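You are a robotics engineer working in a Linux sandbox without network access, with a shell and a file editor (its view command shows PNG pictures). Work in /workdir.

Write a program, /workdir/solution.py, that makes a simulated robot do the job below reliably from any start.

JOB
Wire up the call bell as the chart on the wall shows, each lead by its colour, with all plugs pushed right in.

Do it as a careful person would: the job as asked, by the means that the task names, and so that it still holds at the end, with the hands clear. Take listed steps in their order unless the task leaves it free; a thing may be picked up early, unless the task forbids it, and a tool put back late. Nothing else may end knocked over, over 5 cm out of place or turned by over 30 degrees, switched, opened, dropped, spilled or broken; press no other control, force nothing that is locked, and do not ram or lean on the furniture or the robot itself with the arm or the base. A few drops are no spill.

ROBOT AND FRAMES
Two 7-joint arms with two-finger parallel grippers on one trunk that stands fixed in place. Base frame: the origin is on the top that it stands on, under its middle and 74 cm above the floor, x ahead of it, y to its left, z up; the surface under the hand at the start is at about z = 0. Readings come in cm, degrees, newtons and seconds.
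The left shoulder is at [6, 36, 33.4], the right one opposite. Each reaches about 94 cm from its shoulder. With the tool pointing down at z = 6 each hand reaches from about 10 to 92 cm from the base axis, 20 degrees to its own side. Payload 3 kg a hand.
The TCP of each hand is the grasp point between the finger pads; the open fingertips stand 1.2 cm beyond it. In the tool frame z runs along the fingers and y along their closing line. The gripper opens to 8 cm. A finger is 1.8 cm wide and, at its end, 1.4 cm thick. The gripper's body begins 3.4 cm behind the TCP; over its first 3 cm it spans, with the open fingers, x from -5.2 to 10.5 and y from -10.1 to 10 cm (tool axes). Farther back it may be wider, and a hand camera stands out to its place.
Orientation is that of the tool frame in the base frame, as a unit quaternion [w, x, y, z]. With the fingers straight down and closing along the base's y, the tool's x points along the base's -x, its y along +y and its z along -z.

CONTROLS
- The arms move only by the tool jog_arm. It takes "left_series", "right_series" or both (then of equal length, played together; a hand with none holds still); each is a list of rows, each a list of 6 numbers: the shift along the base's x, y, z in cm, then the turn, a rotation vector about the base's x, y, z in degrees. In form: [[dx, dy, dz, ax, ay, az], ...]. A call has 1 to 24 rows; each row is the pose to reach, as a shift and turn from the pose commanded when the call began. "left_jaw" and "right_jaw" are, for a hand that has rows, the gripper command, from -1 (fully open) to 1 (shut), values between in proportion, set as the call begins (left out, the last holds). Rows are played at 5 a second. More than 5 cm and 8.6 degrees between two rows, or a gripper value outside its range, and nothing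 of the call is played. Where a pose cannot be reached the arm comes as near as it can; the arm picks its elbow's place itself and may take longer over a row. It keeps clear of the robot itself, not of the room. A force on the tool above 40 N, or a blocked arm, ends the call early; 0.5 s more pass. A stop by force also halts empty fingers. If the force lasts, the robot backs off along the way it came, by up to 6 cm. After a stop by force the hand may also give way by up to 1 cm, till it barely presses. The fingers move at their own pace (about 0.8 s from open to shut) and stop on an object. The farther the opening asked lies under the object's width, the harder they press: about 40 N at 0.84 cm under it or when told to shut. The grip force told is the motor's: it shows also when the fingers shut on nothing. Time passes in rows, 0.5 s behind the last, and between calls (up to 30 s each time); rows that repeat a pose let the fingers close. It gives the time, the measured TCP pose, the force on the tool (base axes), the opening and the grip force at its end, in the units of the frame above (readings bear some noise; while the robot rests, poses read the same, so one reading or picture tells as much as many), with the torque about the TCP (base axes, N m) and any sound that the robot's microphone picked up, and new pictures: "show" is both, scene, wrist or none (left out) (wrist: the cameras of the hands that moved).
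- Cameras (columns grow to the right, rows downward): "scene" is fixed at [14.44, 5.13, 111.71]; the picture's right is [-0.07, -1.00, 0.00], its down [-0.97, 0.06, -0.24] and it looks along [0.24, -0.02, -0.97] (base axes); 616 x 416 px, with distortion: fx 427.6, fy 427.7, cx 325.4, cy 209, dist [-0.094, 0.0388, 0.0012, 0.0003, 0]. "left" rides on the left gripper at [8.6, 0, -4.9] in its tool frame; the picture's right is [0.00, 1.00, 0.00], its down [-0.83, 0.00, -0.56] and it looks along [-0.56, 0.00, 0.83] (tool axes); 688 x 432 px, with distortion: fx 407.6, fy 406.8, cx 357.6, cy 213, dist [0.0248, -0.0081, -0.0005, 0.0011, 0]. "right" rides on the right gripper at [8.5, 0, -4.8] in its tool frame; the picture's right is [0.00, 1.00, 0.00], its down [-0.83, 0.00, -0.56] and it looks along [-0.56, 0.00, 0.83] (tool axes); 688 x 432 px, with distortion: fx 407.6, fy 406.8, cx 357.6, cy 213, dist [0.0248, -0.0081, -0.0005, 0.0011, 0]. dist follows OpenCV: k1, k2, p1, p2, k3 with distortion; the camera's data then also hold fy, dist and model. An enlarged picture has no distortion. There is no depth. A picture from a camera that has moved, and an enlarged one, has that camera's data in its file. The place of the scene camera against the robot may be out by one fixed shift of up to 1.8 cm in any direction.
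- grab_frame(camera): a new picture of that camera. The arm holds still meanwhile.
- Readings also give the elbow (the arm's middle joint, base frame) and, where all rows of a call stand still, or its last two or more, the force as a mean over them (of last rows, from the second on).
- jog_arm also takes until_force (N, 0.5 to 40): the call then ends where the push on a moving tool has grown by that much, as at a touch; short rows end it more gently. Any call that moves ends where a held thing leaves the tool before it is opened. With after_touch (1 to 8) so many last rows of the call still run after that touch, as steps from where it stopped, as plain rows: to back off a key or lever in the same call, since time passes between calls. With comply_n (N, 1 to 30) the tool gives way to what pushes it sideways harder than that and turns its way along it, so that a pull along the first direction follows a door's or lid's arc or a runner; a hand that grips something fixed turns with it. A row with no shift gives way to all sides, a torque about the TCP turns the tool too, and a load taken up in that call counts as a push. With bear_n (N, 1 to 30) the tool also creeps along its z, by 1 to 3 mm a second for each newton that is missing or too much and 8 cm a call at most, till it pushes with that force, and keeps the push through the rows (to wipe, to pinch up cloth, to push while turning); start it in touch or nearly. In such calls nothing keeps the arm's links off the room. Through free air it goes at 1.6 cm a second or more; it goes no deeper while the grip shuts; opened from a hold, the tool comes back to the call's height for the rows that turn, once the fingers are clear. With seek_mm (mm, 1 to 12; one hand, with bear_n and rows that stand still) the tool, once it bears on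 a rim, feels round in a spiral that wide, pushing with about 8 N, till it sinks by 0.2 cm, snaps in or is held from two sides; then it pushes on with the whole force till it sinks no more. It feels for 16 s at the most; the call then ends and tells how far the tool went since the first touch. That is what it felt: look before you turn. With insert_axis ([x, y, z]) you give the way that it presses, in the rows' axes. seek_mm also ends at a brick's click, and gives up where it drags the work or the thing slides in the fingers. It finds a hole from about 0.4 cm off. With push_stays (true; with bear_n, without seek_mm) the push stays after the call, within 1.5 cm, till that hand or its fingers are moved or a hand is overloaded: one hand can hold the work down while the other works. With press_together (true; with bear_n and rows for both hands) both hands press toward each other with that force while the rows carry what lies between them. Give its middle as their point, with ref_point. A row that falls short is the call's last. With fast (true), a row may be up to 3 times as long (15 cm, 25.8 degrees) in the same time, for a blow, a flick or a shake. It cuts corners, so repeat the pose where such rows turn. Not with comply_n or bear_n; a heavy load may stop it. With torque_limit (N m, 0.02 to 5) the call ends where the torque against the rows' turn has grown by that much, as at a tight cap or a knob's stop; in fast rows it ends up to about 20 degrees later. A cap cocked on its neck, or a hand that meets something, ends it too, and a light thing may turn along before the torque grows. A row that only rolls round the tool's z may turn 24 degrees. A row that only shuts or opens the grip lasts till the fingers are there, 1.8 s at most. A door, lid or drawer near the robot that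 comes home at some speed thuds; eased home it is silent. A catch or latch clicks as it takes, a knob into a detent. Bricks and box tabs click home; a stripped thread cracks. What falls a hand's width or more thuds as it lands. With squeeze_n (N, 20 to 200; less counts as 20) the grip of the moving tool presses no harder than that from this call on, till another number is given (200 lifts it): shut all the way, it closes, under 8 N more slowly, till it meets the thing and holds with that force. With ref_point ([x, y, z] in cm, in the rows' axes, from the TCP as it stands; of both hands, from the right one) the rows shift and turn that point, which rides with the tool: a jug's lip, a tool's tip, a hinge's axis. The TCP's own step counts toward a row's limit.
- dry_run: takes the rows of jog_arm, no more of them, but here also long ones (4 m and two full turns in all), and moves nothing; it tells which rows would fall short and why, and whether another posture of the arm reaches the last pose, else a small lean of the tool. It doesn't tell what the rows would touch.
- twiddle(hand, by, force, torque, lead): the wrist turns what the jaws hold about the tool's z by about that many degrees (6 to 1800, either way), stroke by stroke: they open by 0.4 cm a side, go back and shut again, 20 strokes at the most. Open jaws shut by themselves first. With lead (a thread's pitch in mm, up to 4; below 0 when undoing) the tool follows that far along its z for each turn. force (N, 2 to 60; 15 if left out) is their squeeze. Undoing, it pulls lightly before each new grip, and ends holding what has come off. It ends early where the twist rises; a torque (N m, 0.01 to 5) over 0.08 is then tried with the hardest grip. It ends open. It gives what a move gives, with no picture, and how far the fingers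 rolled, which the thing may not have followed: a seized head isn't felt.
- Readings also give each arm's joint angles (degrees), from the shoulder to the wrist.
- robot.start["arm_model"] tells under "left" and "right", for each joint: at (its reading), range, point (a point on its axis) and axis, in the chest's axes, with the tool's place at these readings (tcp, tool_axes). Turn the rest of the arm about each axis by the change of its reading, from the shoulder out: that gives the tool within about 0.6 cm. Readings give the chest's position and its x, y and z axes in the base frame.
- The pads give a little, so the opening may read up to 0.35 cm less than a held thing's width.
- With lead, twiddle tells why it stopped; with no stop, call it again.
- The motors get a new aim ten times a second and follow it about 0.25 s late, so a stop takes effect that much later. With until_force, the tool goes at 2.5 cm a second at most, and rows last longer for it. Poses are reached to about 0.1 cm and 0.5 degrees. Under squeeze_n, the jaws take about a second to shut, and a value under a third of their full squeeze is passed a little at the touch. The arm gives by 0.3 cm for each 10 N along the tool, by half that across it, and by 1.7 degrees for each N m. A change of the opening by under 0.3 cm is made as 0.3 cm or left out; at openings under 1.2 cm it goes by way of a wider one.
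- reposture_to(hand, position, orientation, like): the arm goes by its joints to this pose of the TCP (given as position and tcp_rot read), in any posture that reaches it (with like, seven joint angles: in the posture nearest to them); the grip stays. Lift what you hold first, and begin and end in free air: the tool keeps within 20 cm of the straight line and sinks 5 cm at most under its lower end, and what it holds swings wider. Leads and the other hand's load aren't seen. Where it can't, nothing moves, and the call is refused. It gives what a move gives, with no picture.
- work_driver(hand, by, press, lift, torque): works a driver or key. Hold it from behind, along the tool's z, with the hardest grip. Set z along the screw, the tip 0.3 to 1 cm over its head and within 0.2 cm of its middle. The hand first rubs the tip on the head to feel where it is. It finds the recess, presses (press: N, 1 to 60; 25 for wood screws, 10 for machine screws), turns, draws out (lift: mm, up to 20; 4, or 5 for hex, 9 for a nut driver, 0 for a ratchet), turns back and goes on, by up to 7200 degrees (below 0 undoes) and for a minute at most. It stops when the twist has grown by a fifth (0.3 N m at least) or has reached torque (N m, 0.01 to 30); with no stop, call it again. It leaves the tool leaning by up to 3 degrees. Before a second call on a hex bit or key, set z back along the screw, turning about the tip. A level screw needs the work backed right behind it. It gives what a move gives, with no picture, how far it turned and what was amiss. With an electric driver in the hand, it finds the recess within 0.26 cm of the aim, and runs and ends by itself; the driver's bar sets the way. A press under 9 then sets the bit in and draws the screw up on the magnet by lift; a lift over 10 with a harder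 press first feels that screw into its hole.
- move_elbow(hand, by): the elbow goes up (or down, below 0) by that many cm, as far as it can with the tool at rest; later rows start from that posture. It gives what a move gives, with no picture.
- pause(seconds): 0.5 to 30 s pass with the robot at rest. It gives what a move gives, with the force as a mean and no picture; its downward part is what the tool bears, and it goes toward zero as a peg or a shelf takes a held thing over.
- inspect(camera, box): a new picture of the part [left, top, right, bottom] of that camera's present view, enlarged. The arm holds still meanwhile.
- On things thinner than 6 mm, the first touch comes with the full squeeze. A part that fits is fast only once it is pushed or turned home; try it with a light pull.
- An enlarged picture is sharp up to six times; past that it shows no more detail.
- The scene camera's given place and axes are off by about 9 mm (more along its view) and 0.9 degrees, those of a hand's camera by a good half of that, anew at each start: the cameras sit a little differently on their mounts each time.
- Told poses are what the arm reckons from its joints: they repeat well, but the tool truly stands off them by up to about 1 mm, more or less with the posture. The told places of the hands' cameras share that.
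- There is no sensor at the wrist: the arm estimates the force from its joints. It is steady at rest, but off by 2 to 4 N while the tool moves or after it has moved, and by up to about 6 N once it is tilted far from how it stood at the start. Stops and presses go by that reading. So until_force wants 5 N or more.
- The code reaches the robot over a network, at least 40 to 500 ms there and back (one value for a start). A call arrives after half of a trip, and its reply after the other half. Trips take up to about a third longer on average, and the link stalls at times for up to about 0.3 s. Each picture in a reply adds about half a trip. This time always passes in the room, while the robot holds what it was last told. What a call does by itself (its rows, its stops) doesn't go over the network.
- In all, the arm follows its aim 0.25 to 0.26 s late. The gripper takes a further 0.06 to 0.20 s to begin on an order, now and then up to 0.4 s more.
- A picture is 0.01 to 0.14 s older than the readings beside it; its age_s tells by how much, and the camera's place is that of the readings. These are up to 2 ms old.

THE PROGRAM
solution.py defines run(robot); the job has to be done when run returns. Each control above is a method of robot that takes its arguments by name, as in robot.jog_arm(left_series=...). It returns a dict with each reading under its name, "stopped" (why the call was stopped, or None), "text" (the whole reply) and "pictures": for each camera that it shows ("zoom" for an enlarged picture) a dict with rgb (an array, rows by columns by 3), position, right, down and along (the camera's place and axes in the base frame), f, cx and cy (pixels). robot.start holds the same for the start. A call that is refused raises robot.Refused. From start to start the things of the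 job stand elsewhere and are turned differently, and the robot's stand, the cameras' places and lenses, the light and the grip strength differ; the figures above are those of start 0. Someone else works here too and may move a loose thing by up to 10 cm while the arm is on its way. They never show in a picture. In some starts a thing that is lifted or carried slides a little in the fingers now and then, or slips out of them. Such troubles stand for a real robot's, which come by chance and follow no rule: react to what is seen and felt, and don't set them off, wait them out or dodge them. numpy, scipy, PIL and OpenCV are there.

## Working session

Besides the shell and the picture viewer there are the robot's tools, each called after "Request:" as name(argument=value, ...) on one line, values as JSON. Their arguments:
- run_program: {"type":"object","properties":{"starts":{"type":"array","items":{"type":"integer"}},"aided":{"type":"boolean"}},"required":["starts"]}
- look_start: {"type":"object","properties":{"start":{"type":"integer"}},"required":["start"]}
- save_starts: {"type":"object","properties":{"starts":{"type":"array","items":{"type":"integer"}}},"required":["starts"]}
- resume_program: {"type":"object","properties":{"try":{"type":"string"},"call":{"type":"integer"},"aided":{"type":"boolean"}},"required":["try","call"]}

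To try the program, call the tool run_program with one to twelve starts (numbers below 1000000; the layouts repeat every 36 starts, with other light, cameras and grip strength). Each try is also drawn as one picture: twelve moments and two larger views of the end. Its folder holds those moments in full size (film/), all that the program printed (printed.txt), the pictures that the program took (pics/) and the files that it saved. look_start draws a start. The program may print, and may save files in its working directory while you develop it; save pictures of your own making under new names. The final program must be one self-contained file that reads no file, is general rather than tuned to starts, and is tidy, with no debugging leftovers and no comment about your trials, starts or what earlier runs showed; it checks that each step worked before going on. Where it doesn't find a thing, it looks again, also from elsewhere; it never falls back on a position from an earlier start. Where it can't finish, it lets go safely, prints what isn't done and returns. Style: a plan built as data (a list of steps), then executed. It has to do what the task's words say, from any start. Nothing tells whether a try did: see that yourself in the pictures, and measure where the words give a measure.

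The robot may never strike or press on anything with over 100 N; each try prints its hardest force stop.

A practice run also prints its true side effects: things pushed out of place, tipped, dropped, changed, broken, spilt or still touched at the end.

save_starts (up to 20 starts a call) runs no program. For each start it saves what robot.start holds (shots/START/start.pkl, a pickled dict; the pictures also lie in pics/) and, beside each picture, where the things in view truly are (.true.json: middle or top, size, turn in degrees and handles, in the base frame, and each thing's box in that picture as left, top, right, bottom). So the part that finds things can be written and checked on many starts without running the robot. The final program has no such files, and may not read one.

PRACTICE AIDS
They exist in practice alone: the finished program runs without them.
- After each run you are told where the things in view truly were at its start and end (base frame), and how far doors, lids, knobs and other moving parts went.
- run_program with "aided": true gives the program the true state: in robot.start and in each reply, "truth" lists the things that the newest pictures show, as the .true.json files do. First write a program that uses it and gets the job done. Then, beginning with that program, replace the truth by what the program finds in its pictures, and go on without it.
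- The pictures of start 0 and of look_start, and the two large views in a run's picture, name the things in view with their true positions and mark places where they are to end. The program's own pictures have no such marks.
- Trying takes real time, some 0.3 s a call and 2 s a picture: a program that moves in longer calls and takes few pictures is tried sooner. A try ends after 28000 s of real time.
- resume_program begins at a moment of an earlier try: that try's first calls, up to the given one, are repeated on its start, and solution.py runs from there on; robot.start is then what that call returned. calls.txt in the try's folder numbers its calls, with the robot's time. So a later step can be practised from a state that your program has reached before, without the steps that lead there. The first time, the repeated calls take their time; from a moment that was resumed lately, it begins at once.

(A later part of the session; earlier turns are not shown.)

Request:
run_program(starts=[147,146,87,161,173,100,72,77,63,62,40,55], aided=true)

```text
start 147: the program ran to its end; ended at 2270 s after 771 calls; force stops 0; side effects: none; picture: runs/026_start147/film.png
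truly, at the start (base frame, cm): black lead middle [26.1, 27.2, 0.8]; black plug middle [37.8, 30.0, 1.3], turned -93.0 degrees; black plug middle [37.5, 23.2, 1.3], turned -93.0 degrees; green lead middle [28.6, 10.4, 0.9]; green plug middle [41.4, 13.3, 1.3], turned -92.0 degrees; green plug middle [41.1, 6.5, 1.3], turned -92.0 degrees; red lead middle [21.3, -0.7, 0.7]; red plug middle [33.8, 2.8, 1.3], turned -89.0 degrees; red plug middle [33.9, -3.9, 1.3], turned -89.0 degrees; yellow lead middle [28.7, -17.3, 0.9]; yellow plug middle [39.2, -9.2, 1.3], turned -65.0 degrees; yellow plug middle [41.5, -15.9, 1.3], turned -67.0 degrees; blue lead middle [26.4, -25.0, 0.9]; blue plug middle [38.1, -20.0, 1.3], turned -86.0 degrees; blue plug middle [39.6, -27.0, 1.3], turned -85.0 degrees
truly, at the end (base frame, cm): black lead middle [37.7, 25.2, 2.9]; black plug middle [49.0, 30.5, 5.1], turned -90.0 degrees; black plug middle [49.0, 19.5, 5.1], turned -90.0 degrees; green lead middle [37.9, -0.6, 2.6]; green plug middle [50.0, 5.0, 5.1], turned -90.0 degrees; green plug middle [50.0, -7.5, 5.1], turned -90.0 degrees; red lead middle [39.5, 0.9, 3.3]; red plug middle [50.0, 14.0, 5.1], turned -90.0 degrees; red plug middle [50.0, -12.0, 5.1], turned -90.0 degrees; yellow lead middle [39.8, -12.8, 3.7]; yellow plug middle [50.0, -25.5, 5.1], turned 90.0 degrees; yellow plug middle [50.0, 0.5, 5.1], turned 90.0 degrees; blue lead middle [42.3, -5.7, 4.0]; blue plug middle [50.0, -21.0, 5.1], turned -90.0 degrees; blue plug middle [50.0, 9.5, 5.1], turned -89.0 degrees
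done 10 calls 771 cpu 661

start 146: the program ran to its end; ended at 1820 s after 624 calls; force stops 0; side effects: none; picture: runs/026_start146/film.png
truly, at the start (base frame, cm): black lead middle [27.4, 18.8, 0.9]; black plug middle [37.7, 25.1, 1.3], turned -75.0 degrees; black plug middle [39.5, 18.5, 1.3], turned -75.0 degrees; green lead middle [21.7, 14.3, 0.8]; green plug middle [34.8, 13.1, 1.3], turned -109.0 degrees; green plug middle [32.0, 6.4, 1.3], turned -111.0 degrees; red lead middle [31.7, 6.0, 0.9]; red plug middle [44.7, 7.3, 1.3], turned -100.0 degrees; red plug middle [43.6, 0.6, 1.3], turned -100.0 degrees; yellow lead middle [20.3, -10.0, 0.7]; yellow plug middle [32.9, -6.8, 1.3], turned -91.0 degrees; yellow plug middle [32.8, -13.5, 1.3], turned -91.0 degrees; blue lead middle [24.9, -27.2, 0.7]; blue plug middle [35.9, -20.3, 1.3], turned -72.0 degrees; blue plug middle [38.0, -26.7, 1.3], turned -72.0 degrees
truly, at the end (base frame, cm): black lead middle [37.7, 25.1, 2.9]; black plug middle [49.0, 30.5, 5.1], turned -90.0 degrees; black plug middle [49.0, 19.5, 5.1], turned -90.0 degrees; green lead middle [37.9, -0.9, 2.5]; green plug middle [50.0, 5.0, 5.1], turned -90.0 degrees; green plug middle [50.0, -7.5, 5.1], turned -90.0 degrees; red lead middle [39.6, 1.1, 2.9]; red plug middle [50.0, 14.0, 5.1], turned -90.0 degrees; red plug middle [50.0, -12.0, 5.1], turned -90.0 degrees; yellow lead middle [39.6, -11.9, 3.7]; yellow plug middle [50.0, 0.5, 5.1], turned -90.0 degrees; yellow plug middle [50.0, -25.5, 5.1], turned -90.0 degrees; blue lead middle [41.8, -5.8, 3.8]; blue plug middle [50.0, -21.0, 5.1], turned -90.0 degrees; blue plug middle [50.0, 9.5, 5.1], turned -90.0 degrees
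done 10 calls 624 cpu 473

start 87: the program ran to its end; ended at 1469 s after 583 calls; force stops 0; side effects: none; picture: runs/026_start87/film.png
truly, at the start (base frame, cm): black lead middle [30.4, 26.7, 0.9]; black plug middle [42.3, 24.7, 1.3], turned -116.0 degrees; black plug middle [39.4, 18.6, 1.3], turned -116.0 degrees; green lead middle [27.2, 10.6, 1.0]; green plug middle [40.3, 13.5, 1.3], turned -90.0 degrees; green plug middle [39.2, 7.2, 1.3], turned -91.0 degrees; red lead middle [23.7, 3.1, 0.9]; red plug middle [36.7, 2.7, 1.3], turned -108.0 degrees; red plug middle [34.9, -3.8, 1.3], turned -105.0 degrees; yellow lead middle [29.1, -8.2, 0.9]; yellow plug middle [42.1, -9.1, 1.3], turned -109.0 degrees; yellow plug middle [39.9, -15.5, 1.3], turned -109.0 degrees; blue lead middle [26.5, -24.3, 0.8]; blue plug middle [38.7, -19.8, 1.3], turned -85.0 degrees; blue plug middle [39.3, -26.6, 1.3], turned -85.0 degrees
truly, at the end (base frame, cm): black lead middle [37.7, 25.2, 2.9]; black plug middle [49.0, 30.5, 5.1], turned -90.0 degrees; black plug middle [49.0, 19.5, 5.1], turned -90.0 degrees; green lead middle [37.8, -1.1, 2.8]; green plug middle [50.0, 5.0, 5.1], turned -90.0 degrees; green plug middle [50.0, -7.5, 5.1], turned -90.0 degrees; red lead middle [39.6, 0.9, 2.8]; red plug middle [50.0, 14.0, 5.1], turned -90.0 degrees; red plug middle [50.0, -12.0, 5.1], turned -90.0 degrees; yellow lead middle [39.7, -12.4, 2.7]; yellow plug middle [50.0, 0.5, 5.1], turned -90.0 degrees; yellow plug middle [50.0, -25.5, 5.1], turned -90.0 degrees; blue lead middle [41.6, -5.7, 4.3]; blue plug middle [50.0, -21.0, 5.1], turned -90.0 degrees; blue plug middle [50.0, 9.5, 5.1], turned -90.0 degrees
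done 10 calls 583 cpu 321

start 161: the program ran to its end; ended at 1740 s after 667 calls; force stops 0; side effects: none; picture: runs/026_start161/film.png
truly, at the start (base frame, cm): black lead middle [29.9, 15.9, 0.9]; black plug middle [38.6, 24.5, 1.3], turned -61.0 degrees; black plug middle [41.5, 18.5, 1.3], turned -64.0 degrees; green lead middle [25.5, 9.6, 1.1]; green plug middle [38.8, 12.4, 1.3], turned -85.0 degrees; green plug middle [37.2, 8.2, 1.3], turned -78.0 degrees; red lead middle [28.9, 2.0, 1.0]; red plug middle [41.3, 3.0, 1.3], turned -102.0 degrees; red plug middle [41.2, -3.7, 1.3], turned -104.0 degrees; yellow lead middle [27.4, -10.9, 0.9]; yellow plug middle [40.4, -9.4, 1.3], turned -98.0 degrees; yellow plug middle [39.4, -16.1, 1.3], turned -98.0 degrees; blue lead middle [29.1, -25.0, 0.9]; blue plug middle [41.6, -21.4, 1.3], turned -89.0 degrees; blue plug middle [41.7, -28.2, 1.3], turned -89.0 degrees
truly, at the end (base frame, cm): black lead middle [37.7, 25.2, 3.0]; black plug middle [49.0, 30.5, 5.1], turned -90.0 degrees; black plug middle [49.0, 19.5, 5.1], turned -91.0 degrees; green lead middle [37.9, -0.4, 2.7]; green plug middle [50.0, 5.0, 5.1], turned -90.0 degrees; green plug middle [50.0, -7.5, 5.1], turned -90.0 degrees; red lead middle [39.6, 1.6, 3.0]; red plug middle [50.0, 14.0, 5.1], turned -90.0 degrees; red plug middle [50.0, -12.0, 5.1], turned -90.0 degrees; yellow lead middle [39.7, -12.4, 2.7]; yellow plug middle [50.0, 0.5, 5.1], turned -90.0 degrees; yellow plug middle [50.0, -25.5, 5.1], turned -90.0 degrees; blue lead middle [41.5, -5.6, 3.9]; blue plug middle [49.9, -21.0, 5.1], turned -90.0 degrees; blue plug middle [50.0, 9.5, 5.1], turned -90.0 degrees
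could not wire the red lead: the right arm has no room for its next move
done 10 calls 667 cpu 505

start 173: the program ran to its end; ended at 2307 s after 750 calls; force stops 0; side effects: none; picture: runs/026_start173/film.png
truly, at the start (base frame, cm): black lead middle [24.3, 29.3, 1.0]; black plug middle [36.4, 28.5, 1.3], turned -110.0 degrees; black plug middle [34.1, 22.2, 1.3], turned -111.0 degrees; green lead middle [31.3, 24.3, 0.9]; green plug middle [44.3, 23.6, 1.3], turned -108.0 degrees; green plug middle [42.2, 17.1, 1.3], turned -108.0 degrees; red lead middle [19.7, 9.7, 0.7]; red plug middle [31.8, 14.4, 1.3], turned -84.0 degrees; red plug middle [32.5, 7.7, 1.3], turned -84.0 degrees; yellow lead middle [18.3, -11.1, 0.6]; yellow plug middle [30.4, -3.4, 1.3], turned -62.0 degrees; yellow plug middle [29.9, -11.2, 1.3], turned -70.0 degrees; blue lead middle [28.7, -18.8, 0.9]; blue plug middle [42.4, -17.3, 1.3], turned -93.0 degrees; blue plug middle [40.1, -22.8, 1.3], turned -94.0 degrees
truly, at the end (base frame, cm): black lead middle [38.3, 26.5, 4.7]; black plug middle [48.9, 35.5, 5.1], turned -89.0 degrees; black plug middle [48.9, 24.5, 5.1], turned -90.0 degrees; green lead middle [39.8, 4.7, 3.0]; green plug middle [50.0, -2.5, 5.1], turned -90.0 degrees; green plug middle [50.0, 10.0, 5.1], turned -90.0 degrees; red lead middle [39.5, 6.3, 3.1]; red plug middle [50.0, 19.0, 5.1], turned -90.0 degrees; red plug middle [49.9, -7.0, 5.1], turned -90.0 degrees; yellow lead middle [39.5, -7.2, 3.4]; yellow plug middle [50.0, 5.5, 5.1], turned -90.0 degrees; yellow plug middle [50.0, -20.5, 5.1], turned -90.0 degrees; blue lead middle [42.0, -0.8, 3.6]; blue plug middle [50.0, -16.0, 5.1], turned -90.0 degrees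; blue plug middle [50.0, 14.5, 5.1], turned -90.0 degrees
could not wire the green lead: the right hand did not get to its place (stopped in row 10 (right hand): the force on the tool changed by as much as was asked; the commanded pose now lies on the row's line, as far along as the tool got)
could not wire the green lead: the right hand did not get to its place (stopped in row 9 (right hand): the force on the tool changed by as much as was asked; the commanded pose now lies on the row's line, as far along as the tool got)
done 10 calls 750 cpu 963

start 100: the program ran to its end; ended at 1787 s after 658 calls; force stops 0; side effects: none; picture: runs/026_start100/film.png
truly, at the start (base frame, cm): black lead middle [19.6, 21.6, 0.7]; black plug middle [31.3, 24.6, 1.3], turned -91.0 degrees; black plug middle [31.1, 17.9, 1.3], turned -91.0 degrees; green lead middle [19.1, 12.9, 0.7]; green plug middle [32.1, 12.5, 1.3], turned -107.0 degrees; green plug middle [30.1, 6.0, 1.3], turned -107.0 degrees; red lead middle [31.8, 3.6, 0.9]; red plug middle [44.8, 2.7, 1.3], turned -109.0 degrees; red plug middle [42.6, -3.7, 1.3], turned -109.0 degrees; yellow lead middle [22.1, -14.0, 0.8]; yellow plug middle [33.9, -8.5, 1.3], turned -80.0 degrees; yellow plug middle [35.0, -15.1, 1.3], turned -80.0 degrees; blue lead middle [31.5, -15.6, 0.9]; blue plug middle [44.2, -12.7, 1.3], turned -92.0 degrees; blue plug middle [43.9, -19.5, 1.3], turned -92.0 degrees
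truly, at the end (base frame, cm): black lead middle [37.7, 25.2, 2.9]; black plug middle [49.0, 30.5, 5.1], turned -89.0 degrees; black plug middle [49.0, 19.5, 5.1], turned -90.0 degrees; green lead middle [37.9, -1.3, 2.6]; green plug middle [50.0, 5.0, 5.1], turned -90.0 degrees; green plug middle [50.0, -7.5, 5.1], turned -90.0 degrees; red lead middle [39.6, 1.1, 2.9]; red plug middle [50.0, 14.0, 5.1], turned -90.0 degrees; red plug middle [50.0, -12.0, 5.1], turned -90.0 degrees; yellow lead middle [39.7, -11.4, 3.4]; yellow plug middle [50.0, 0.5, 5.1], turned -90.0 degrees; yellow plug middle [50.0, -25.5, 5.1], turned -90.0 degrees; blue lead middle [40.6, -5.9, 3.8]; blue plug middle [50.0, 9.5, 5.1], turned -90.0 degrees; blue plug middle [50.0, -21.0, 5.1], turned -90.0 degrees
could not wire the blue lead: the left hand did not get to its place (stopped in row 13 (left hand): the force on the tool changed by as much as was asked; the commanded pose now lies on the row's line, as far along as the tool got)
done 10 calls 658 cpu 515

start 72: the program ran to its end; ended at 1840 s after 633 calls; force stops 0; side effects: none; picture: runs/026_start72/film.png
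truly, at the start (base frame, cm): black lead middle [18.3, 19.2, 0.8]; black plug middle [28.7, 25.2, 1.3], turned -76.0 degrees; black plug middle [30.4, 18.6, 1.4], turned -78.0 degrees; green lead middle [30.4, 16.3, 0.9]; green plug middle [43.2, 14.2, 1.3], turned -115.0 degrees; green plug middle [40.4, 8.0, 1.3], turned -115.0 degrees; red lead middle [32.0, -1.5, 0.9]; red plug middle [44.6, 2.0, 1.3], turned -90.0 degrees; red plug middle [44.6, -4.8, 1.3], turned -90.0 degrees; yellow lead middle [27.0, -12.1, 0.9]; yellow plug middle [39.7, -9.2, 1.3], turned -93.0 degrees; yellow plug middle [39.4, -16.0, 1.3], turned -93.0 degrees; blue lead middle [26.0, -21.6, 0.8]; blue plug middle [38.9, -19.5, 1.3], turned -96.0 degrees; blue plug middle [38.3, -26.3, 1.3], turned -96.0 degrees
truly, at the end (base frame, cm): black lead middle [37.7, 25.2, 2.9]; black plug middle [49.0, 30.5, 5.1], turned -90.0 degrees; black plug middle [49.0, 19.5, 5.1], turned -90.0 degrees; green lead middle [37.8, -0.9, 2.8]; green plug middle [50.0, 5.0, 5.1], turned -90.0 degrees; green plug middle [50.0, -7.5, 5.1], turned -90.0 degrees; red lead middle [39.6, 0.4, 3.2]; red plug middle [50.0, 14.0, 5.1], turned -90.0 degrees; red plug middle [50.0, -12.0, 5.1], turned -90.0 degrees; yellow lead middle [39.6, -13.0, 3.3]; yellow plug middle [50.0, 0.5, 5.1], turned -90.0 degrees; yellow plug middle [50.0, -25.5, 5.1], turned -90.0 degrees; blue lead middle [41.5, -5.7, 4.5]; blue plug middle [50.0, -21.0, 5.1], turned -90.0 degrees; blue plug middle [50.0, 9.5, 5.1], turned -90.0 degrees
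done 10 calls 633 cpu 461

start 77: the program ran to its end; ended at 1629 s after 563 calls; force stops 0; side effects: none; picture: runs/026_start77/film.png
truly, at the start (base frame, cm): black lead middle [17.9, 16.5, 0.7]; black plug middle [29.5, 19.5, 1.3], turned -91.0 degrees; black plug middle [29.5, 12.8, 1.4], turned -93.0 degrees; green lead middle [26.2, 9.3, 0.9]; green plug middle [37.7, 15.4, 1.3], turned -77.0 degrees; green plug middle [39.2, 8.8, 1.3], turned -77.0 degrees; red lead middle [27.4, -1.2, 0.9]; red plug middle [39.5, 3.5, 1.3], turned -84.0 degrees; red plug middle [40.2, -3.3, 1.3], turned -84.0 degrees; yellow lead middle [19.8, -11.9, 0.7]; yellow plug middle [32.5, -9.4, 1.3], turned -94.0 degrees; yellow plug middle [32.1, -16.1, 1.3], turned -94.0 degrees; blue lead middle [30.8, -24.1, 0.9]; blue plug middle [42.6, -18.7, 1.3], turned -81.0 degrees; blue plug middle [43.8, -25.4, 1.3], turned -81.0 degrees
truly, at the end (base frame, cm): black lead middle [37.7, 25.2, 2.9]; black plug middle [49.0, 30.5, 5.1], turned -90.0 degrees; black plug middle [49.0, 19.5, 5.1], turned -91.0 degrees; green lead middle [37.8, -1.4, 2.7]; green plug middle [50.0, 5.0, 5.1], turned -90.0 degrees; green plug middle [50.0, -7.5, 5.1], turned -90.0 degrees; red lead middle [39.6, 1.0, 2.8]; red plug middle [50.0, 14.0, 5.1], turned -90.0 degrees; red plug middle [50.0, -12.0, 5.1], turned -90.0 degrees; yellow lead middle [39.5, -12.5, 3.5]; yellow plug middle [50.0, 0.5, 5.1], turned -90.0 degrees; yellow plug middle [50.0, -25.5, 5.1], turned -90.0 degrees; blue lead middle [40.7, -5.7, 3.7]; blue plug middle [50.0, 9.5, 5.1], turned -90.0 degrees; blue plug middle [50.0, -21.0, 5.1], turned -90.0 degrees
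done 10 calls 563 cpu 357

start 63: the program ran to its end; ended at 1604 s after 604 calls; force stops 0; side effects: none; picture: runs/026_start63/film.png
truly, at the start (base frame, cm): black lead middle [18.4, 18.5, 0.7]; black plug middle [29.4, 23.5, 1.3], turned -82.0 degrees; black plug middle [30.3, 16.8, 1.3], turned -82.0 degrees; green lead middle [29.7, 9.0, 0.9]; green plug middle [42.1, 13.0, 1.3], turned -87.0 degrees; green plug middle [42.5, 6.2, 1.3], turned -87.0 degrees; red lead middle [24.8, 0.1, 1.0]; red plug middle [37.6, 2.6, 1.3], turned -94.0 degrees; red plug middle [37.1, -4.1, 1.3], turned -94.0 degrees; yellow lead middle [32.7, -3.4, 0.9]; yellow plug middle [45.7, -3.5, 1.3], turned -106.0 degrees; yellow plug middle [43.9, -10.0, 1.3], turned -106.0 degrees; blue lead middle [32.0, -18.3, 0.9]; blue plug middle [45.0, -16.8, 1.3], turned -98.0 degrees; blue plug middle [44.0, -23.5, 1.3], turned -98.0 degrees
truly, at the end (base frame, cm): black lead middle [37.7, 25.1, 3.0]; black plug middle [49.0, 30.5, 5.1], turned -90.0 degrees; black plug middle [49.0, 19.5, 5.2], turned -90.0 degrees; green lead middle [37.9, -0.9, 2.6]; green plug middle [50.0, 5.0, 5.1], turned -90.0 degrees; green plug middle [50.0, -7.5, 5.1], turned -90.0 degrees; red lead middle [39.6, 1.2, 2.9]; red plug middle [50.0, 14.0, 5.1], turned -90.0 degrees; red plug middle [50.0, -12.0, 5.1], turned -90.0 degrees; yellow lead middle [40.1, -11.2, 3.1]; yellow plug middle [50.0, 0.5, 5.1], turned -90.0 degrees; yellow plug middle [50.0, -25.5, 5.1], turned -90.0 degrees; blue lead middle [40.8, -6.4, 3.6]; blue plug middle [50.0, 9.5, 5.1], turned -89.0 degrees; blue plug middle [50.0, -21.0, 5.1], turned -90.0 degrees
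done 10 calls 604 cpu 380

start 62: the program ran to its end; ended at 1675 s after 641 calls; force stops 0; side effects: none; picture: runs/026_start62/film.png
truly, at the start (base frame, cm): black lead middle [22.2, 16.5, 0.8]; black plug middle [35.4, 18.4, 1.3], turned -93.0 degrees; black plug middle [31.2, 8.5, 1.4], turned -111.0 degrees; green lead middle [31.3, 9.0, 0.9]; green plug middle [43.5, 13.0, 1.3], turned -93.0 degrees; green plug middle [44.2, 6.2, 1.3], turned -86.0 degrees; red lead middle [25.9, -2.9, 0.8]; red plug middle [37.9, 2.3, 1.3], turned -82.0 degrees; red plug middle [38.9, -4.5, 1.3], turned -82.0 degrees; yellow lead middle [23.8, -13.3, 0.9]; yellow plug middle [36.1, -8.9, 1.3], turned -85.0 degrees; yellow plug middle [36.6, -15.8, 1.3], turned -86.0 degrees; blue lead middle [30.5, -20.2, 0.9]; blue plug middle [43.5, -20.3, 1.3], turned -106.0 degrees; blue plug middle [41.9, -26.8, 1.3], turned -105.0 degrees
truly, at the end (base frame, cm): black lead middle [37.7, 25.3, 3.0]; black plug middle [49.0, 30.5, 5.1], turned -89.0 degrees; black plug middle [49.0, 19.5, 5.2], turned -91.0 degrees; green lead middle [37.9, -0.3, 2.8]; green plug middle [50.0, 5.0, 5.1], turned -90.0 degrees; green plug middle [50.0, -7.5, 5.1], turned -90.0 degrees; red lead middle [39.5, 0.6, 3.2]; red plug middle [50.0, 14.0, 5.1], turned -90.0 degrees; red plug middle [50.0, -12.0, 5.1], turned -90.0 degrees; yellow lead middle [39.6, -12.7, 3.1]; yellow plug middle [50.0, 0.5, 5.1], turned -90.0 degrees; yellow plug middle [50.0, -25.5, 5.1], turned -90.0 degrees; blue lead middle [41.2, -5.9, 3.8]; blue plug middle [50.0, -21.0, 5.1], turned -90.0 degrees; blue plug middle [50.0, 9.5, 5.1], turned -90.0 degrees
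done 10 calls 641 cpu 374

start 40: the program ran to its end; ended at 1548 s after 574 calls; force stops 0; side effects: none; picture: runs/026_start40/film.png
truly, at the start (base frame, cm): black lead middle [30.3, 21.8, 0.9]; black plug middle [40.0, 29.1, 1.3], turned -69.0 degrees; black plug middle [42.3, 22.7, 1.3], turned -69.0 degrees; green lead middle [25.3, 15.0, 1.0]; green plug middle [37.9, 18.2, 1.3], turned -92.0 degrees; green plug middle [37.9, 11.4, 1.3], turned -90.0 degrees; red lead middle [23.2, 0.7, 0.8]; red plug middle [35.1, 7.3, 1.3], turned -73.0 degrees; red plug middle [35.5, 0.7, 1.3], turned -74.0 degrees; yellow lead middle [23.7, -5.1, 0.8]; yellow plug middle [36.3, -3.8, 1.3], turned -95.0 degrees; yellow plug middle [35.8, -10.6, 1.3], turned -103.0 degrees; blue lead middle [20.1, -16.9, 0.7]; blue plug middle [33.3, -14.6, 1.3], turned -91.0 degrees; blue plug middle [32.2, -21.2, 1.3], turned -98.0 degrees
truly, at the end (base frame, cm): black lead middle [37.7, 30.3, 2.9]; black plug middle [49.0, 35.5, 5.1], turned -90.0 degrees; black plug middle [49.0, 24.5, 5.1], turned -90.0 degrees; green lead middle [39.2, 3.7, 3.1]; green plug middle [50.0, -2.5, 5.1], turned -90.0 degrees; green plug middle [50.0, 10.0, 5.1], turned -90.0 degrees; red lead middle [39.7, 5.9, 2.7]; red plug middle [50.0, 19.0, 5.1], turned -90.0 degrees; red plug middle [50.0, -7.0, 5.1], turned -90.0 degrees; yellow lead middle [39.6, -7.4, 2.8]; yellow plug middle [50.0, 5.5, 5.1], turned -90.0 degrees; yellow plug middle [50.0, -20.5, 5.1], turned -90.0 degrees; blue lead middle [41.7, -0.6, 3.9]; blue plug middle [50.0, -16.0, 5.1], turned -90.0 degrees; blue plug middle [50.0, 14.5, 5.1], turned -90.0 degrees
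done 10 calls 574 cpu 323

start 55: the program ran to its end; ended at 1373 s after 469 calls; force stops 0; side effects: none; picture: runs/026_start55/film.png
truly, at the start (base frame, cm): black lead middle [31.7, 24.3, 0.9]; black plug middle [41.2, 31.8, 1.3], turned -68.0 degrees; black plug middle [43.7, 25.5, 1.3], turned -68.0 degrees; green lead middle [19.3, 17.9, 0.7]; green plug middle [31.7, 22.5, 1.3], turned -84.0 degrees; green plug middle [32.0, 14.3, 1.3], turned -91.0 degrees; red lead middle [29.8, 6.4, 0.9]; red plug middle [42.8, 7.3, 1.3], turned -101.0 degrees; red plug middle [41.5, 0.6, 1.3], turned -101.0 degrees; yellow lead middle [18.0, -9.6, 0.6]; yellow plug middle [28.8, -2.3, 1.3], turned -71.0 degrees; yellow plug middle [31.0, -8.7, 1.3], turned -71.0 degrees; blue lead middle [27.9, -15.1, 0.9]; blue plug middle [41.2, -13.0, 1.3], turned -104.0 degrees; blue plug middle [39.6, -19.5, 1.3], turned -104.0 degrees
truly, at the end (base frame, cm): black lead middle [37.7, 30.2, 2.9]; black plug middle [49.0, 35.5, 5.1], turned -90.0 degrees; black plug middle [49.0, 24.5, 5.1], turned -90.0 degrees; green lead middle [39.2, 3.5, 2.9]; green plug middle [50.0, -2.5, 5.1], turned -90.0 degrees; green plug middle [50.0, 10.0, 5.1], turned -90.0 degrees; red lead middle [39.6, 6.1, 2.8]; red plug middle [50.0, 19.0, 5.1], turned -90.0 degrees; red plug middle [50.0, -7.0, 5.1], turned -90.0 degrees; yellow lead middle [40.0, -6.2, 3.5]; yellow plug middle [50.0, 5.5, 5.1], turned -90.0 degrees; yellow plug middle [50.0, -20.5, 5.1], turned -90.0 degrees; blue lead middle [40.9, -1.5, 3.7]; blue plug middle [50.0, 14.5, 5.1], turned -90.0 degrees; blue plug middle [50.0, -16.0, 5.1], turned -90.0 degrees
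could not wire the blue lead: the right arm was stopped (stopped (right hand): the arm was blocked; the commanded pose is now the measured one)
done 10 calls 469 cpu 241
```

```bash
cd /workdir && grep -l leant runs/026_*/log.txt; grep -n -i -B6 -A6 "blocked" runs/026_start55/log.txt | cut -c1-220 | head -80
```

```text
runs/026_start55/log.txt
434-#383 t=1108.2 jog_arm right 3 {'right_jaw': 0.4} -> p=[42.72, -9.88, 2.42] F=[0.3, -0.3, 0.1] o=2.44 g=0.0 q=[70, 30, -31, 135, 42, 35, 2]  
435-#384 t=1111.4 jog_arm right 4 {'until_force': 10.0} -> p=[43.64, -9.89, 6.85] F=[-0.1, 0.3, -0.4] o=2.44 g=0.1 q=[72, 24, -36, 136, 34, 39, 7]  
436-#385 t=1115.7 jog_arm right 5 {'until_force': 10.0} -> p=[43.62, -9.93, 14.03] F=[-1.2, -0.2, -0.8] o=2.44 g=0.0 q=[77, 12, -43, 138, 20, 46, 18]  
437-#386 t=1118.4 jog_arm right 4 {'until_force': 10.0} -> p=[43.66, -9.89, 17.59] F=[-0.4, 0.0, -0.1] o=2.44 g=0.0 q=[78, 6, -45, 137, 13, 50, 23]  
438-#387 t=1121.2 jog_arm right 4 {'until_force': 10.0} -> p=[43.62, -9.92, 21.03] F=[-0.2, 0.6, -0.9] o=2.44 g=0.0 q=[78, 0, -45, 136, 8, 54, 27]  
439-#388 t=1125.1 reposture_to right 0 {} -> p=[43.62, -9.92, 21.03] F=[-0.3, 0.5, -0.8] o=2.44 g=0.1 q=[78, 0, -45, 136, 8, 54, 27] DEV 60 
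440:#389 t=1128.2 reposture_to right 0 {} -> p=[44.88, -19.29, 38.18] F=[-1.0, -0.1, 0.2] o=2.44 g=0.0 q=[41, -20, -21, 130, 6, 77, 15] DEV 38 stopped (right hand): the arm was blocked; the commanded pose is now the meas
441:      ['the right forearm leant on something, up to 93 N', 'stopped (right hand): the arm was blocked; the commanded pose is now the measured one']
442:SETBACK Setback('the right arm was stopped (stopped (right hand): the arm was blocked; the commanded pose is now the measured one)') 
443-===== wire the blue lead
444-#390 t=1130.8 reposture_to right 0 {} -> p=[44.85, -19.28, 38.2] F=[-1.0, 0.1, 1.4] o=2.44 g=0.0 q=[7, -19, 10, 130, 16, 79, 7] DEV 1 
445-#391 t=1132.9 reposture_to right 0 {} -> p=[27.96, -35.06, 59.99] F=[1.7, -0.5, 0.4] o=2.44 g=0.0 q=[3, -52, 0, 121, 0, 111, 2] DEV 0 
446-#392 t=1136.4 reposture_to left 0 {} -> p=[34.27, -14.5, 19.4] F=[-0.8, 0.4, 0.8] o=8.0 g=0.0 q=[81, 18, -23, 116, 18, 52, 47] DEV 3 
447-#393 t=1137.9 jog_arm left 3 {'left_jaw': -1.0} -> p=[34.27, -14.48, 19.44] F=[-1.0, 0.3, 0.8] o=8.0 g=0.1 q=[81, 18, -23, 116, 18, 52, 47]  
448-#394 picture left study
```

```bash
cd /workdir && sed -n 405,446p runs/026_start55/log.txt | cut -c1-260; ls runs/026_start55; grep -n -i "leant" runs/026_start55/*.txt | cut -c1-300
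```

```text
#359 t=1024.3 reposture_to left 0 {} -> p=[24.99, -7.5, 23.21] F=[-0.2, -1.1, 0.8] o=2.36 g=0.1 q=[81, -4, -14, 140, -2, 45, 67] DEV 2 
#360 t=1026.4 jog_arm left 3 {'left_jaw': -1.0} -> p=[25.02, -7.48, 23.22] F=[0.0, -0.8, 0.9] o=8.0 g=0.0 q=[81, -4, -15, 140, -2, 45, 67]  
#361 picture left scan_board
   ORDER ('blue',)
===== wire the blue lead
#362 t=1030.8 reposture_to left 0 {} -> p=[33.65, -16.12, 19.43] F=[-1.5, -0.7, 0.4] o=8.0 g=0.1 q=[93, 22, -35, 114, 24, 54, 44] DEV 2 
#363 t=1032.3 jog_arm left 3 {'left_jaw': -1.0} -> p=[33.61, -16.1, 19.44] F=[-1.6, -1.0, 0.6] o=8.0 g=0.1 q=[93, 22, -35, 114, 24, 54, 44]  
#364 picture left study
#365 t=1036.7 reposture_to left 0 {} -> p=[30.02, -16.06, 22.82] F=[0.3, 0.8, -1.9] o=8.0 g=0.1 q=[84, 21, -28, 108, 33, 72, 41] DEV 1 
#366 t=1038.3 jog_arm left 3 {'left_jaw': -1.0} -> p=[30.01, -16.07, 22.8] F=[0.2, 0.8, -2.1] o=8.0 g=0.1 q=[84, 21, -28, 108, 33, 72, 41]  
#367 picture left study
#368 t=1046.3 reposture_to left 0 {} -> p=[40.43, -22.25, 18.69] F=[-1.4, -2.0, 0.6] o=8.0 g=0.1 q=[44, 32, 18, 96, -12, 53, -184] DEV 2 
#369 t=1047.8 jog_arm left 3 {'left_jaw': -1.0} -> p=[40.43, -22.24, 18.7] F=[-1.4, -1.7, 0.3] o=8.0 g=0.1 q=[44, 32, 18, 96, -12, 53, -184]  
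#370 picture left study
#371 t=1053.2 reposture_to left 0 {} -> p=[40.45, -9.93, 18.76] F=[-0.4, -1.6, 0.3] o=8.0 g=0.1 q=[89, 19, -37, 121, 16, 45, -68] DEV 3 
#372 t=1054.7 jog_arm left 3 {'left_jaw': -1.0} -> p=[40.45, -9.93, 18.74] F=[-0.6, -1.8, 0.2] o=8.0 g=0.1 q=[89, 19, -37, 121, 16, 45, -68]  
#373 picture left study
   plug blue [ 40.1 -19.6   1.3] -14 to -16 push 0.4 ('left', 0.0) out [-0.  0.  0.] cable 21 [(array([ 41.8, -13.3,   1.3]), 31, np.float64(177.5))]
   moving lever 0 skew 0 crowd 0.5 awk 1.7 snag 0.0 [ 41.8 -13.3   1.3] -> [43.4 -9.9  1.3] 0 trouble 0.0  blue cost 6.5
#374 t=1083.2 reposture_to left 0 {} -> p=[27.94, 35.01, 60.03] F=[0.2, 0.1, 0.5] o=8.0 g=0.2 q=[2, -52, 0, 121, 0, 111, 3] DEV 0 
#375 t=1086.1 reposture_to right 0 {} -> p=[34.01, -0.12, 32.01] F=[-0.7, 0.1, 0.2] o=8.0 g=0.1 q=[20, -18, 31, 137, 10, 59, 44] DEV 0 
#376 t=1089.4 reposture_to right 0 {} -> p=[42.12, -13.32, 12.73] F=[-0.3, 0.7, -1.1] o=8.0 g=0.1 q=[79, 9, -48, 145, 23, 40, 26] DEV 3 
#377 t=1091.4 jog_arm right 3 {'right_jaw': 0.42500000000000004} -> p=[42.12, -13.3, 12.74] F=[-0.4, 1.1, -0.6] o=2.32 g=0.1 q=[79, 8, -48, 145, 23, 40, 26]  
#378 t=1095.1 jog_arm right 5 {'until_force': 8.0} -> p=[42.09, -13.31, 6.78] F=[-0.2, -0.9, 0.4] o=2.32 g=0.1 q=[72, 20, -38, 143, 38, 36, 15]  
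#379 picture right take
   truth blue plug [41.3, -13.2, 1.3] -14.0 90  
#380 t=1100.2 jog_arm right 12 {'until_force': 8.0} -> p=[41.29, -13.05, 2.41] F=[-1.1, 0.3, -0.2] o=2.32 g=0.1 q=[69, 27, -32, 141, 48, 32, 8]  
#381 t=1102.1 jog_arm right 3 {'right_jaw': 1.0} -> p=[41.29, -13.04, 2.42] F=[-1.1, 0.2, -0.1] o=1.24 g=40.9 q=[69, 27, -32, 141, 48, 32, 8]  
#382 t=1106.5 jog_arm right 7 {'until_force': 10.0} -> p=[42.72, -9.87, 2.42] F=[0.3, 0.2, -0.3] o=1.24 g=41.2 q=[70, 30, -31, 135, 42, 35, 2]  
#383 t=1108.2 jog_arm right 3 {'right_jaw': 0.4} -> p=[42.72, -9.88, 2.42] F=[0.3, -0.3, 0.1] o=2.44 g=0.0 q=[70, 30, -31, 135, 42, 35, 2]  
#384 t=1111.4 jog_arm right 4 {'until_force': 10.0} -> p=[43.64, -9.89, 6.85] F=[-0.1, 0.3, -0.4] o=2.44 g=0.1 q=[72, 24, -36, 136, 34, 39, 7]  
#385 t=1115.7 jog_arm right 5 {'until_force': 10.0} -> p=[43.62, -9.93, 14.03] F=[-1.2, -0.2, -0.8] o=2.44 g=0.0 q=[77, 12, -43, 138, 20, 46, 18]  
#386 t=1118.4 jog_arm right 4 {'until_force': 10.0} -> p=[43.66, -9.89, 17.59] F=[-0.4, 0.0, -0.1] o=2.44 g=0.0 q=[78, 6, -45, 137, 13, 50, 23]  
#387 t=1121.2 jog_arm right 4 {'until_force': 10.0} -> p=[43.62, -9.92, 21.03] F=[-0.2, 0.6, -0.9] o=2.44 g=0.0 q=[78, 0, -45, 136, 8, 54, 27]  
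#388 t=1125.1 reposture_to right 0 {} -> p=[43.62, -9.92, 21.03] F=[-0.3, 0.5, -0.8] o=2.44 g=0.1 q=[78, 0, -45, 136, 8, 54, 27] DEV 60 
#389 t=1128.2 reposture_to right 0 {} -> p=[44.88, -19.29, 38.18] F=[-1.0, -0.1, 0.2] o=2.44 g=0.0 q=[41, -20, -21, 130, 6, 77, 15] DEV 38 stopped (right hand): the arm was blocked; the commanded pose is now the measured one
      ['the right forearm leant on something, up to 93 N', 'stopped (right hand): the arm was blocked; the commanded pose is now the measured one']
SETBACK Setback('the right arm was stopped (stopped (right hand): the arm was blocked; the commanded pose is now the measured one)') 
===== wire the blue lead
#390 t=1130.8 reposture_to right 0 {} -> p=[44.85, -19.28, 38.2] F=[-1.0, 0.1, 1.4] o=2.44 g=0.0 q=[7, -19, 10, 130, 16, 79, 7] DEV 1 
#391 t=1132.9 reposture_to right 0 {} -> p=[27.96, -35.06, 59.99] F=[1.7, -0.5, 0.4] o=2.44 g=0.0 q=[3, -52, 0, 121, 0, 111, 2] DEV 0 
#392 t=1136.4 reposture_to left 0 {} -> p=[34.27, -14.5, 19.4] F=[-0.8, 0.4, 0.8] o=8.0 g=0.0 q=[81, 18, -23, 116, 18, 52, 47] DEV 3 
calls.txt
film
film.png
log.txt
pics
printed.txt
s0062.pk
s0096.pk
s0136.pk
s0168.pk
s0208.pk
s0240.pk
s0278.pk
s0308.pk
s0332.pk
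s0373.pk
s0403.pk
s0435.pk
solution.py
v0006_l_survey.pkl
v0009_l_survey.pkl
v0012_l_survey.pkl
v0015_l_survey.pkl
v0018_l_survey.pkl
v0024_r_survey.pkl
v0027_r_survey.pkl
v0030_r_survey.pkl
v0033_r_survey.pkl
v0036_r_survey.pkl
v0039_r_read_chart.pkl
v0042_r_read_chart.pkl
v0045_r_scan_board.pkl
v0050_l_scan_board.pkl
v0053_l_study.pkl
v0056_l_study.pkl
v0059_l_study.pkl
v0062_l_study.pkl
v0066_l_take.pkl
v0070_l_peek.pkl
v0087_r_study.pkl
v0090_r_study.pkl
v0093_r_study.pkl
v0096_r_study.pkl
v0100_r_take.pkl
v0104_r_peek.pkl
v0117_r_scan_board.pkl
v0122_l_scan_board.pkl
v0127_r_study.pkl
v0130_r_study.pkl
v0133_r_study.pkl
v0136_r_study.pkl
v0140_r_take.pkl
v0144_r_peek.pkl
v0159_r_study.pkl
v0162_r_study.pkl
v0165_r_study.pkl
v0168_r_study.pkl
v0172_r_take.pkl
v0176_r_peek.pkl
v0189_r_scan_board.pkl
v0194_l_scan_board.pkl
v0199_r_study.pkl
v0202_r_study.pkl
v0205_r_study.pkl
v0208_r_study.pkl
v0212_r_take.pkl
v0216_r_peek.pkl
v0231_r_study.pkl
v0234_r_study.pkl
v0237_r_study.pkl
v0240_r_study.pkl
v0244_r_take.pkl
v0248_r_peek.pkl
v0261_r_scan_board.pkl
v0266_l_scan_board.pkl
v0269_l_study.pkl
v0272_l_study.pkl
v0275_l_study.pkl
v0278_l_study.pkl
v0282_l_take.pkl
v0286_l_peek.pkl
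v0299_l_study.pkl
v0302_l_study.pkl
v0305_l_study.pkl
v0308_l_study.pkl
v0312_l_take.pkl
v0323_l_study.pkl
v0326_l_study.pkl
v0329_l_study.pkl
v0332_l_study.pkl
v0336_l_take.pkl
v0340_l_peek.pkl
v0356_r_scan_board.pkl
v0361_l_scan_board.pkl
v0364_l_study.pkl
v0367_l_study.pkl
v0370_l_study.pkl
v0373_l_study.pkl
v0379_r_take.pkl
v0394_l_study.pkl
v0397_l_study.pkl
v0400_l_study.pkl
v0403_l_study.pkl
v0407_l_take.pkl
v0411_l_peek.pkl
v0426_r_study.pkl
v0429_r_study.pkl
v0432_r_study.pkl
v0435_r_study.pkl
v0439_r_take.pkl
v0443_r_peek.pkl
v0458_r_check.pkl
v0461_r_check.pkl
v0467_l_check.pkl
runs/026_start55/log.txt:441:      ['the right forearm leant on something, up to 93 N', 'stopped (right hand): the arm was blocked; the commanded pose is now the measured one']
```

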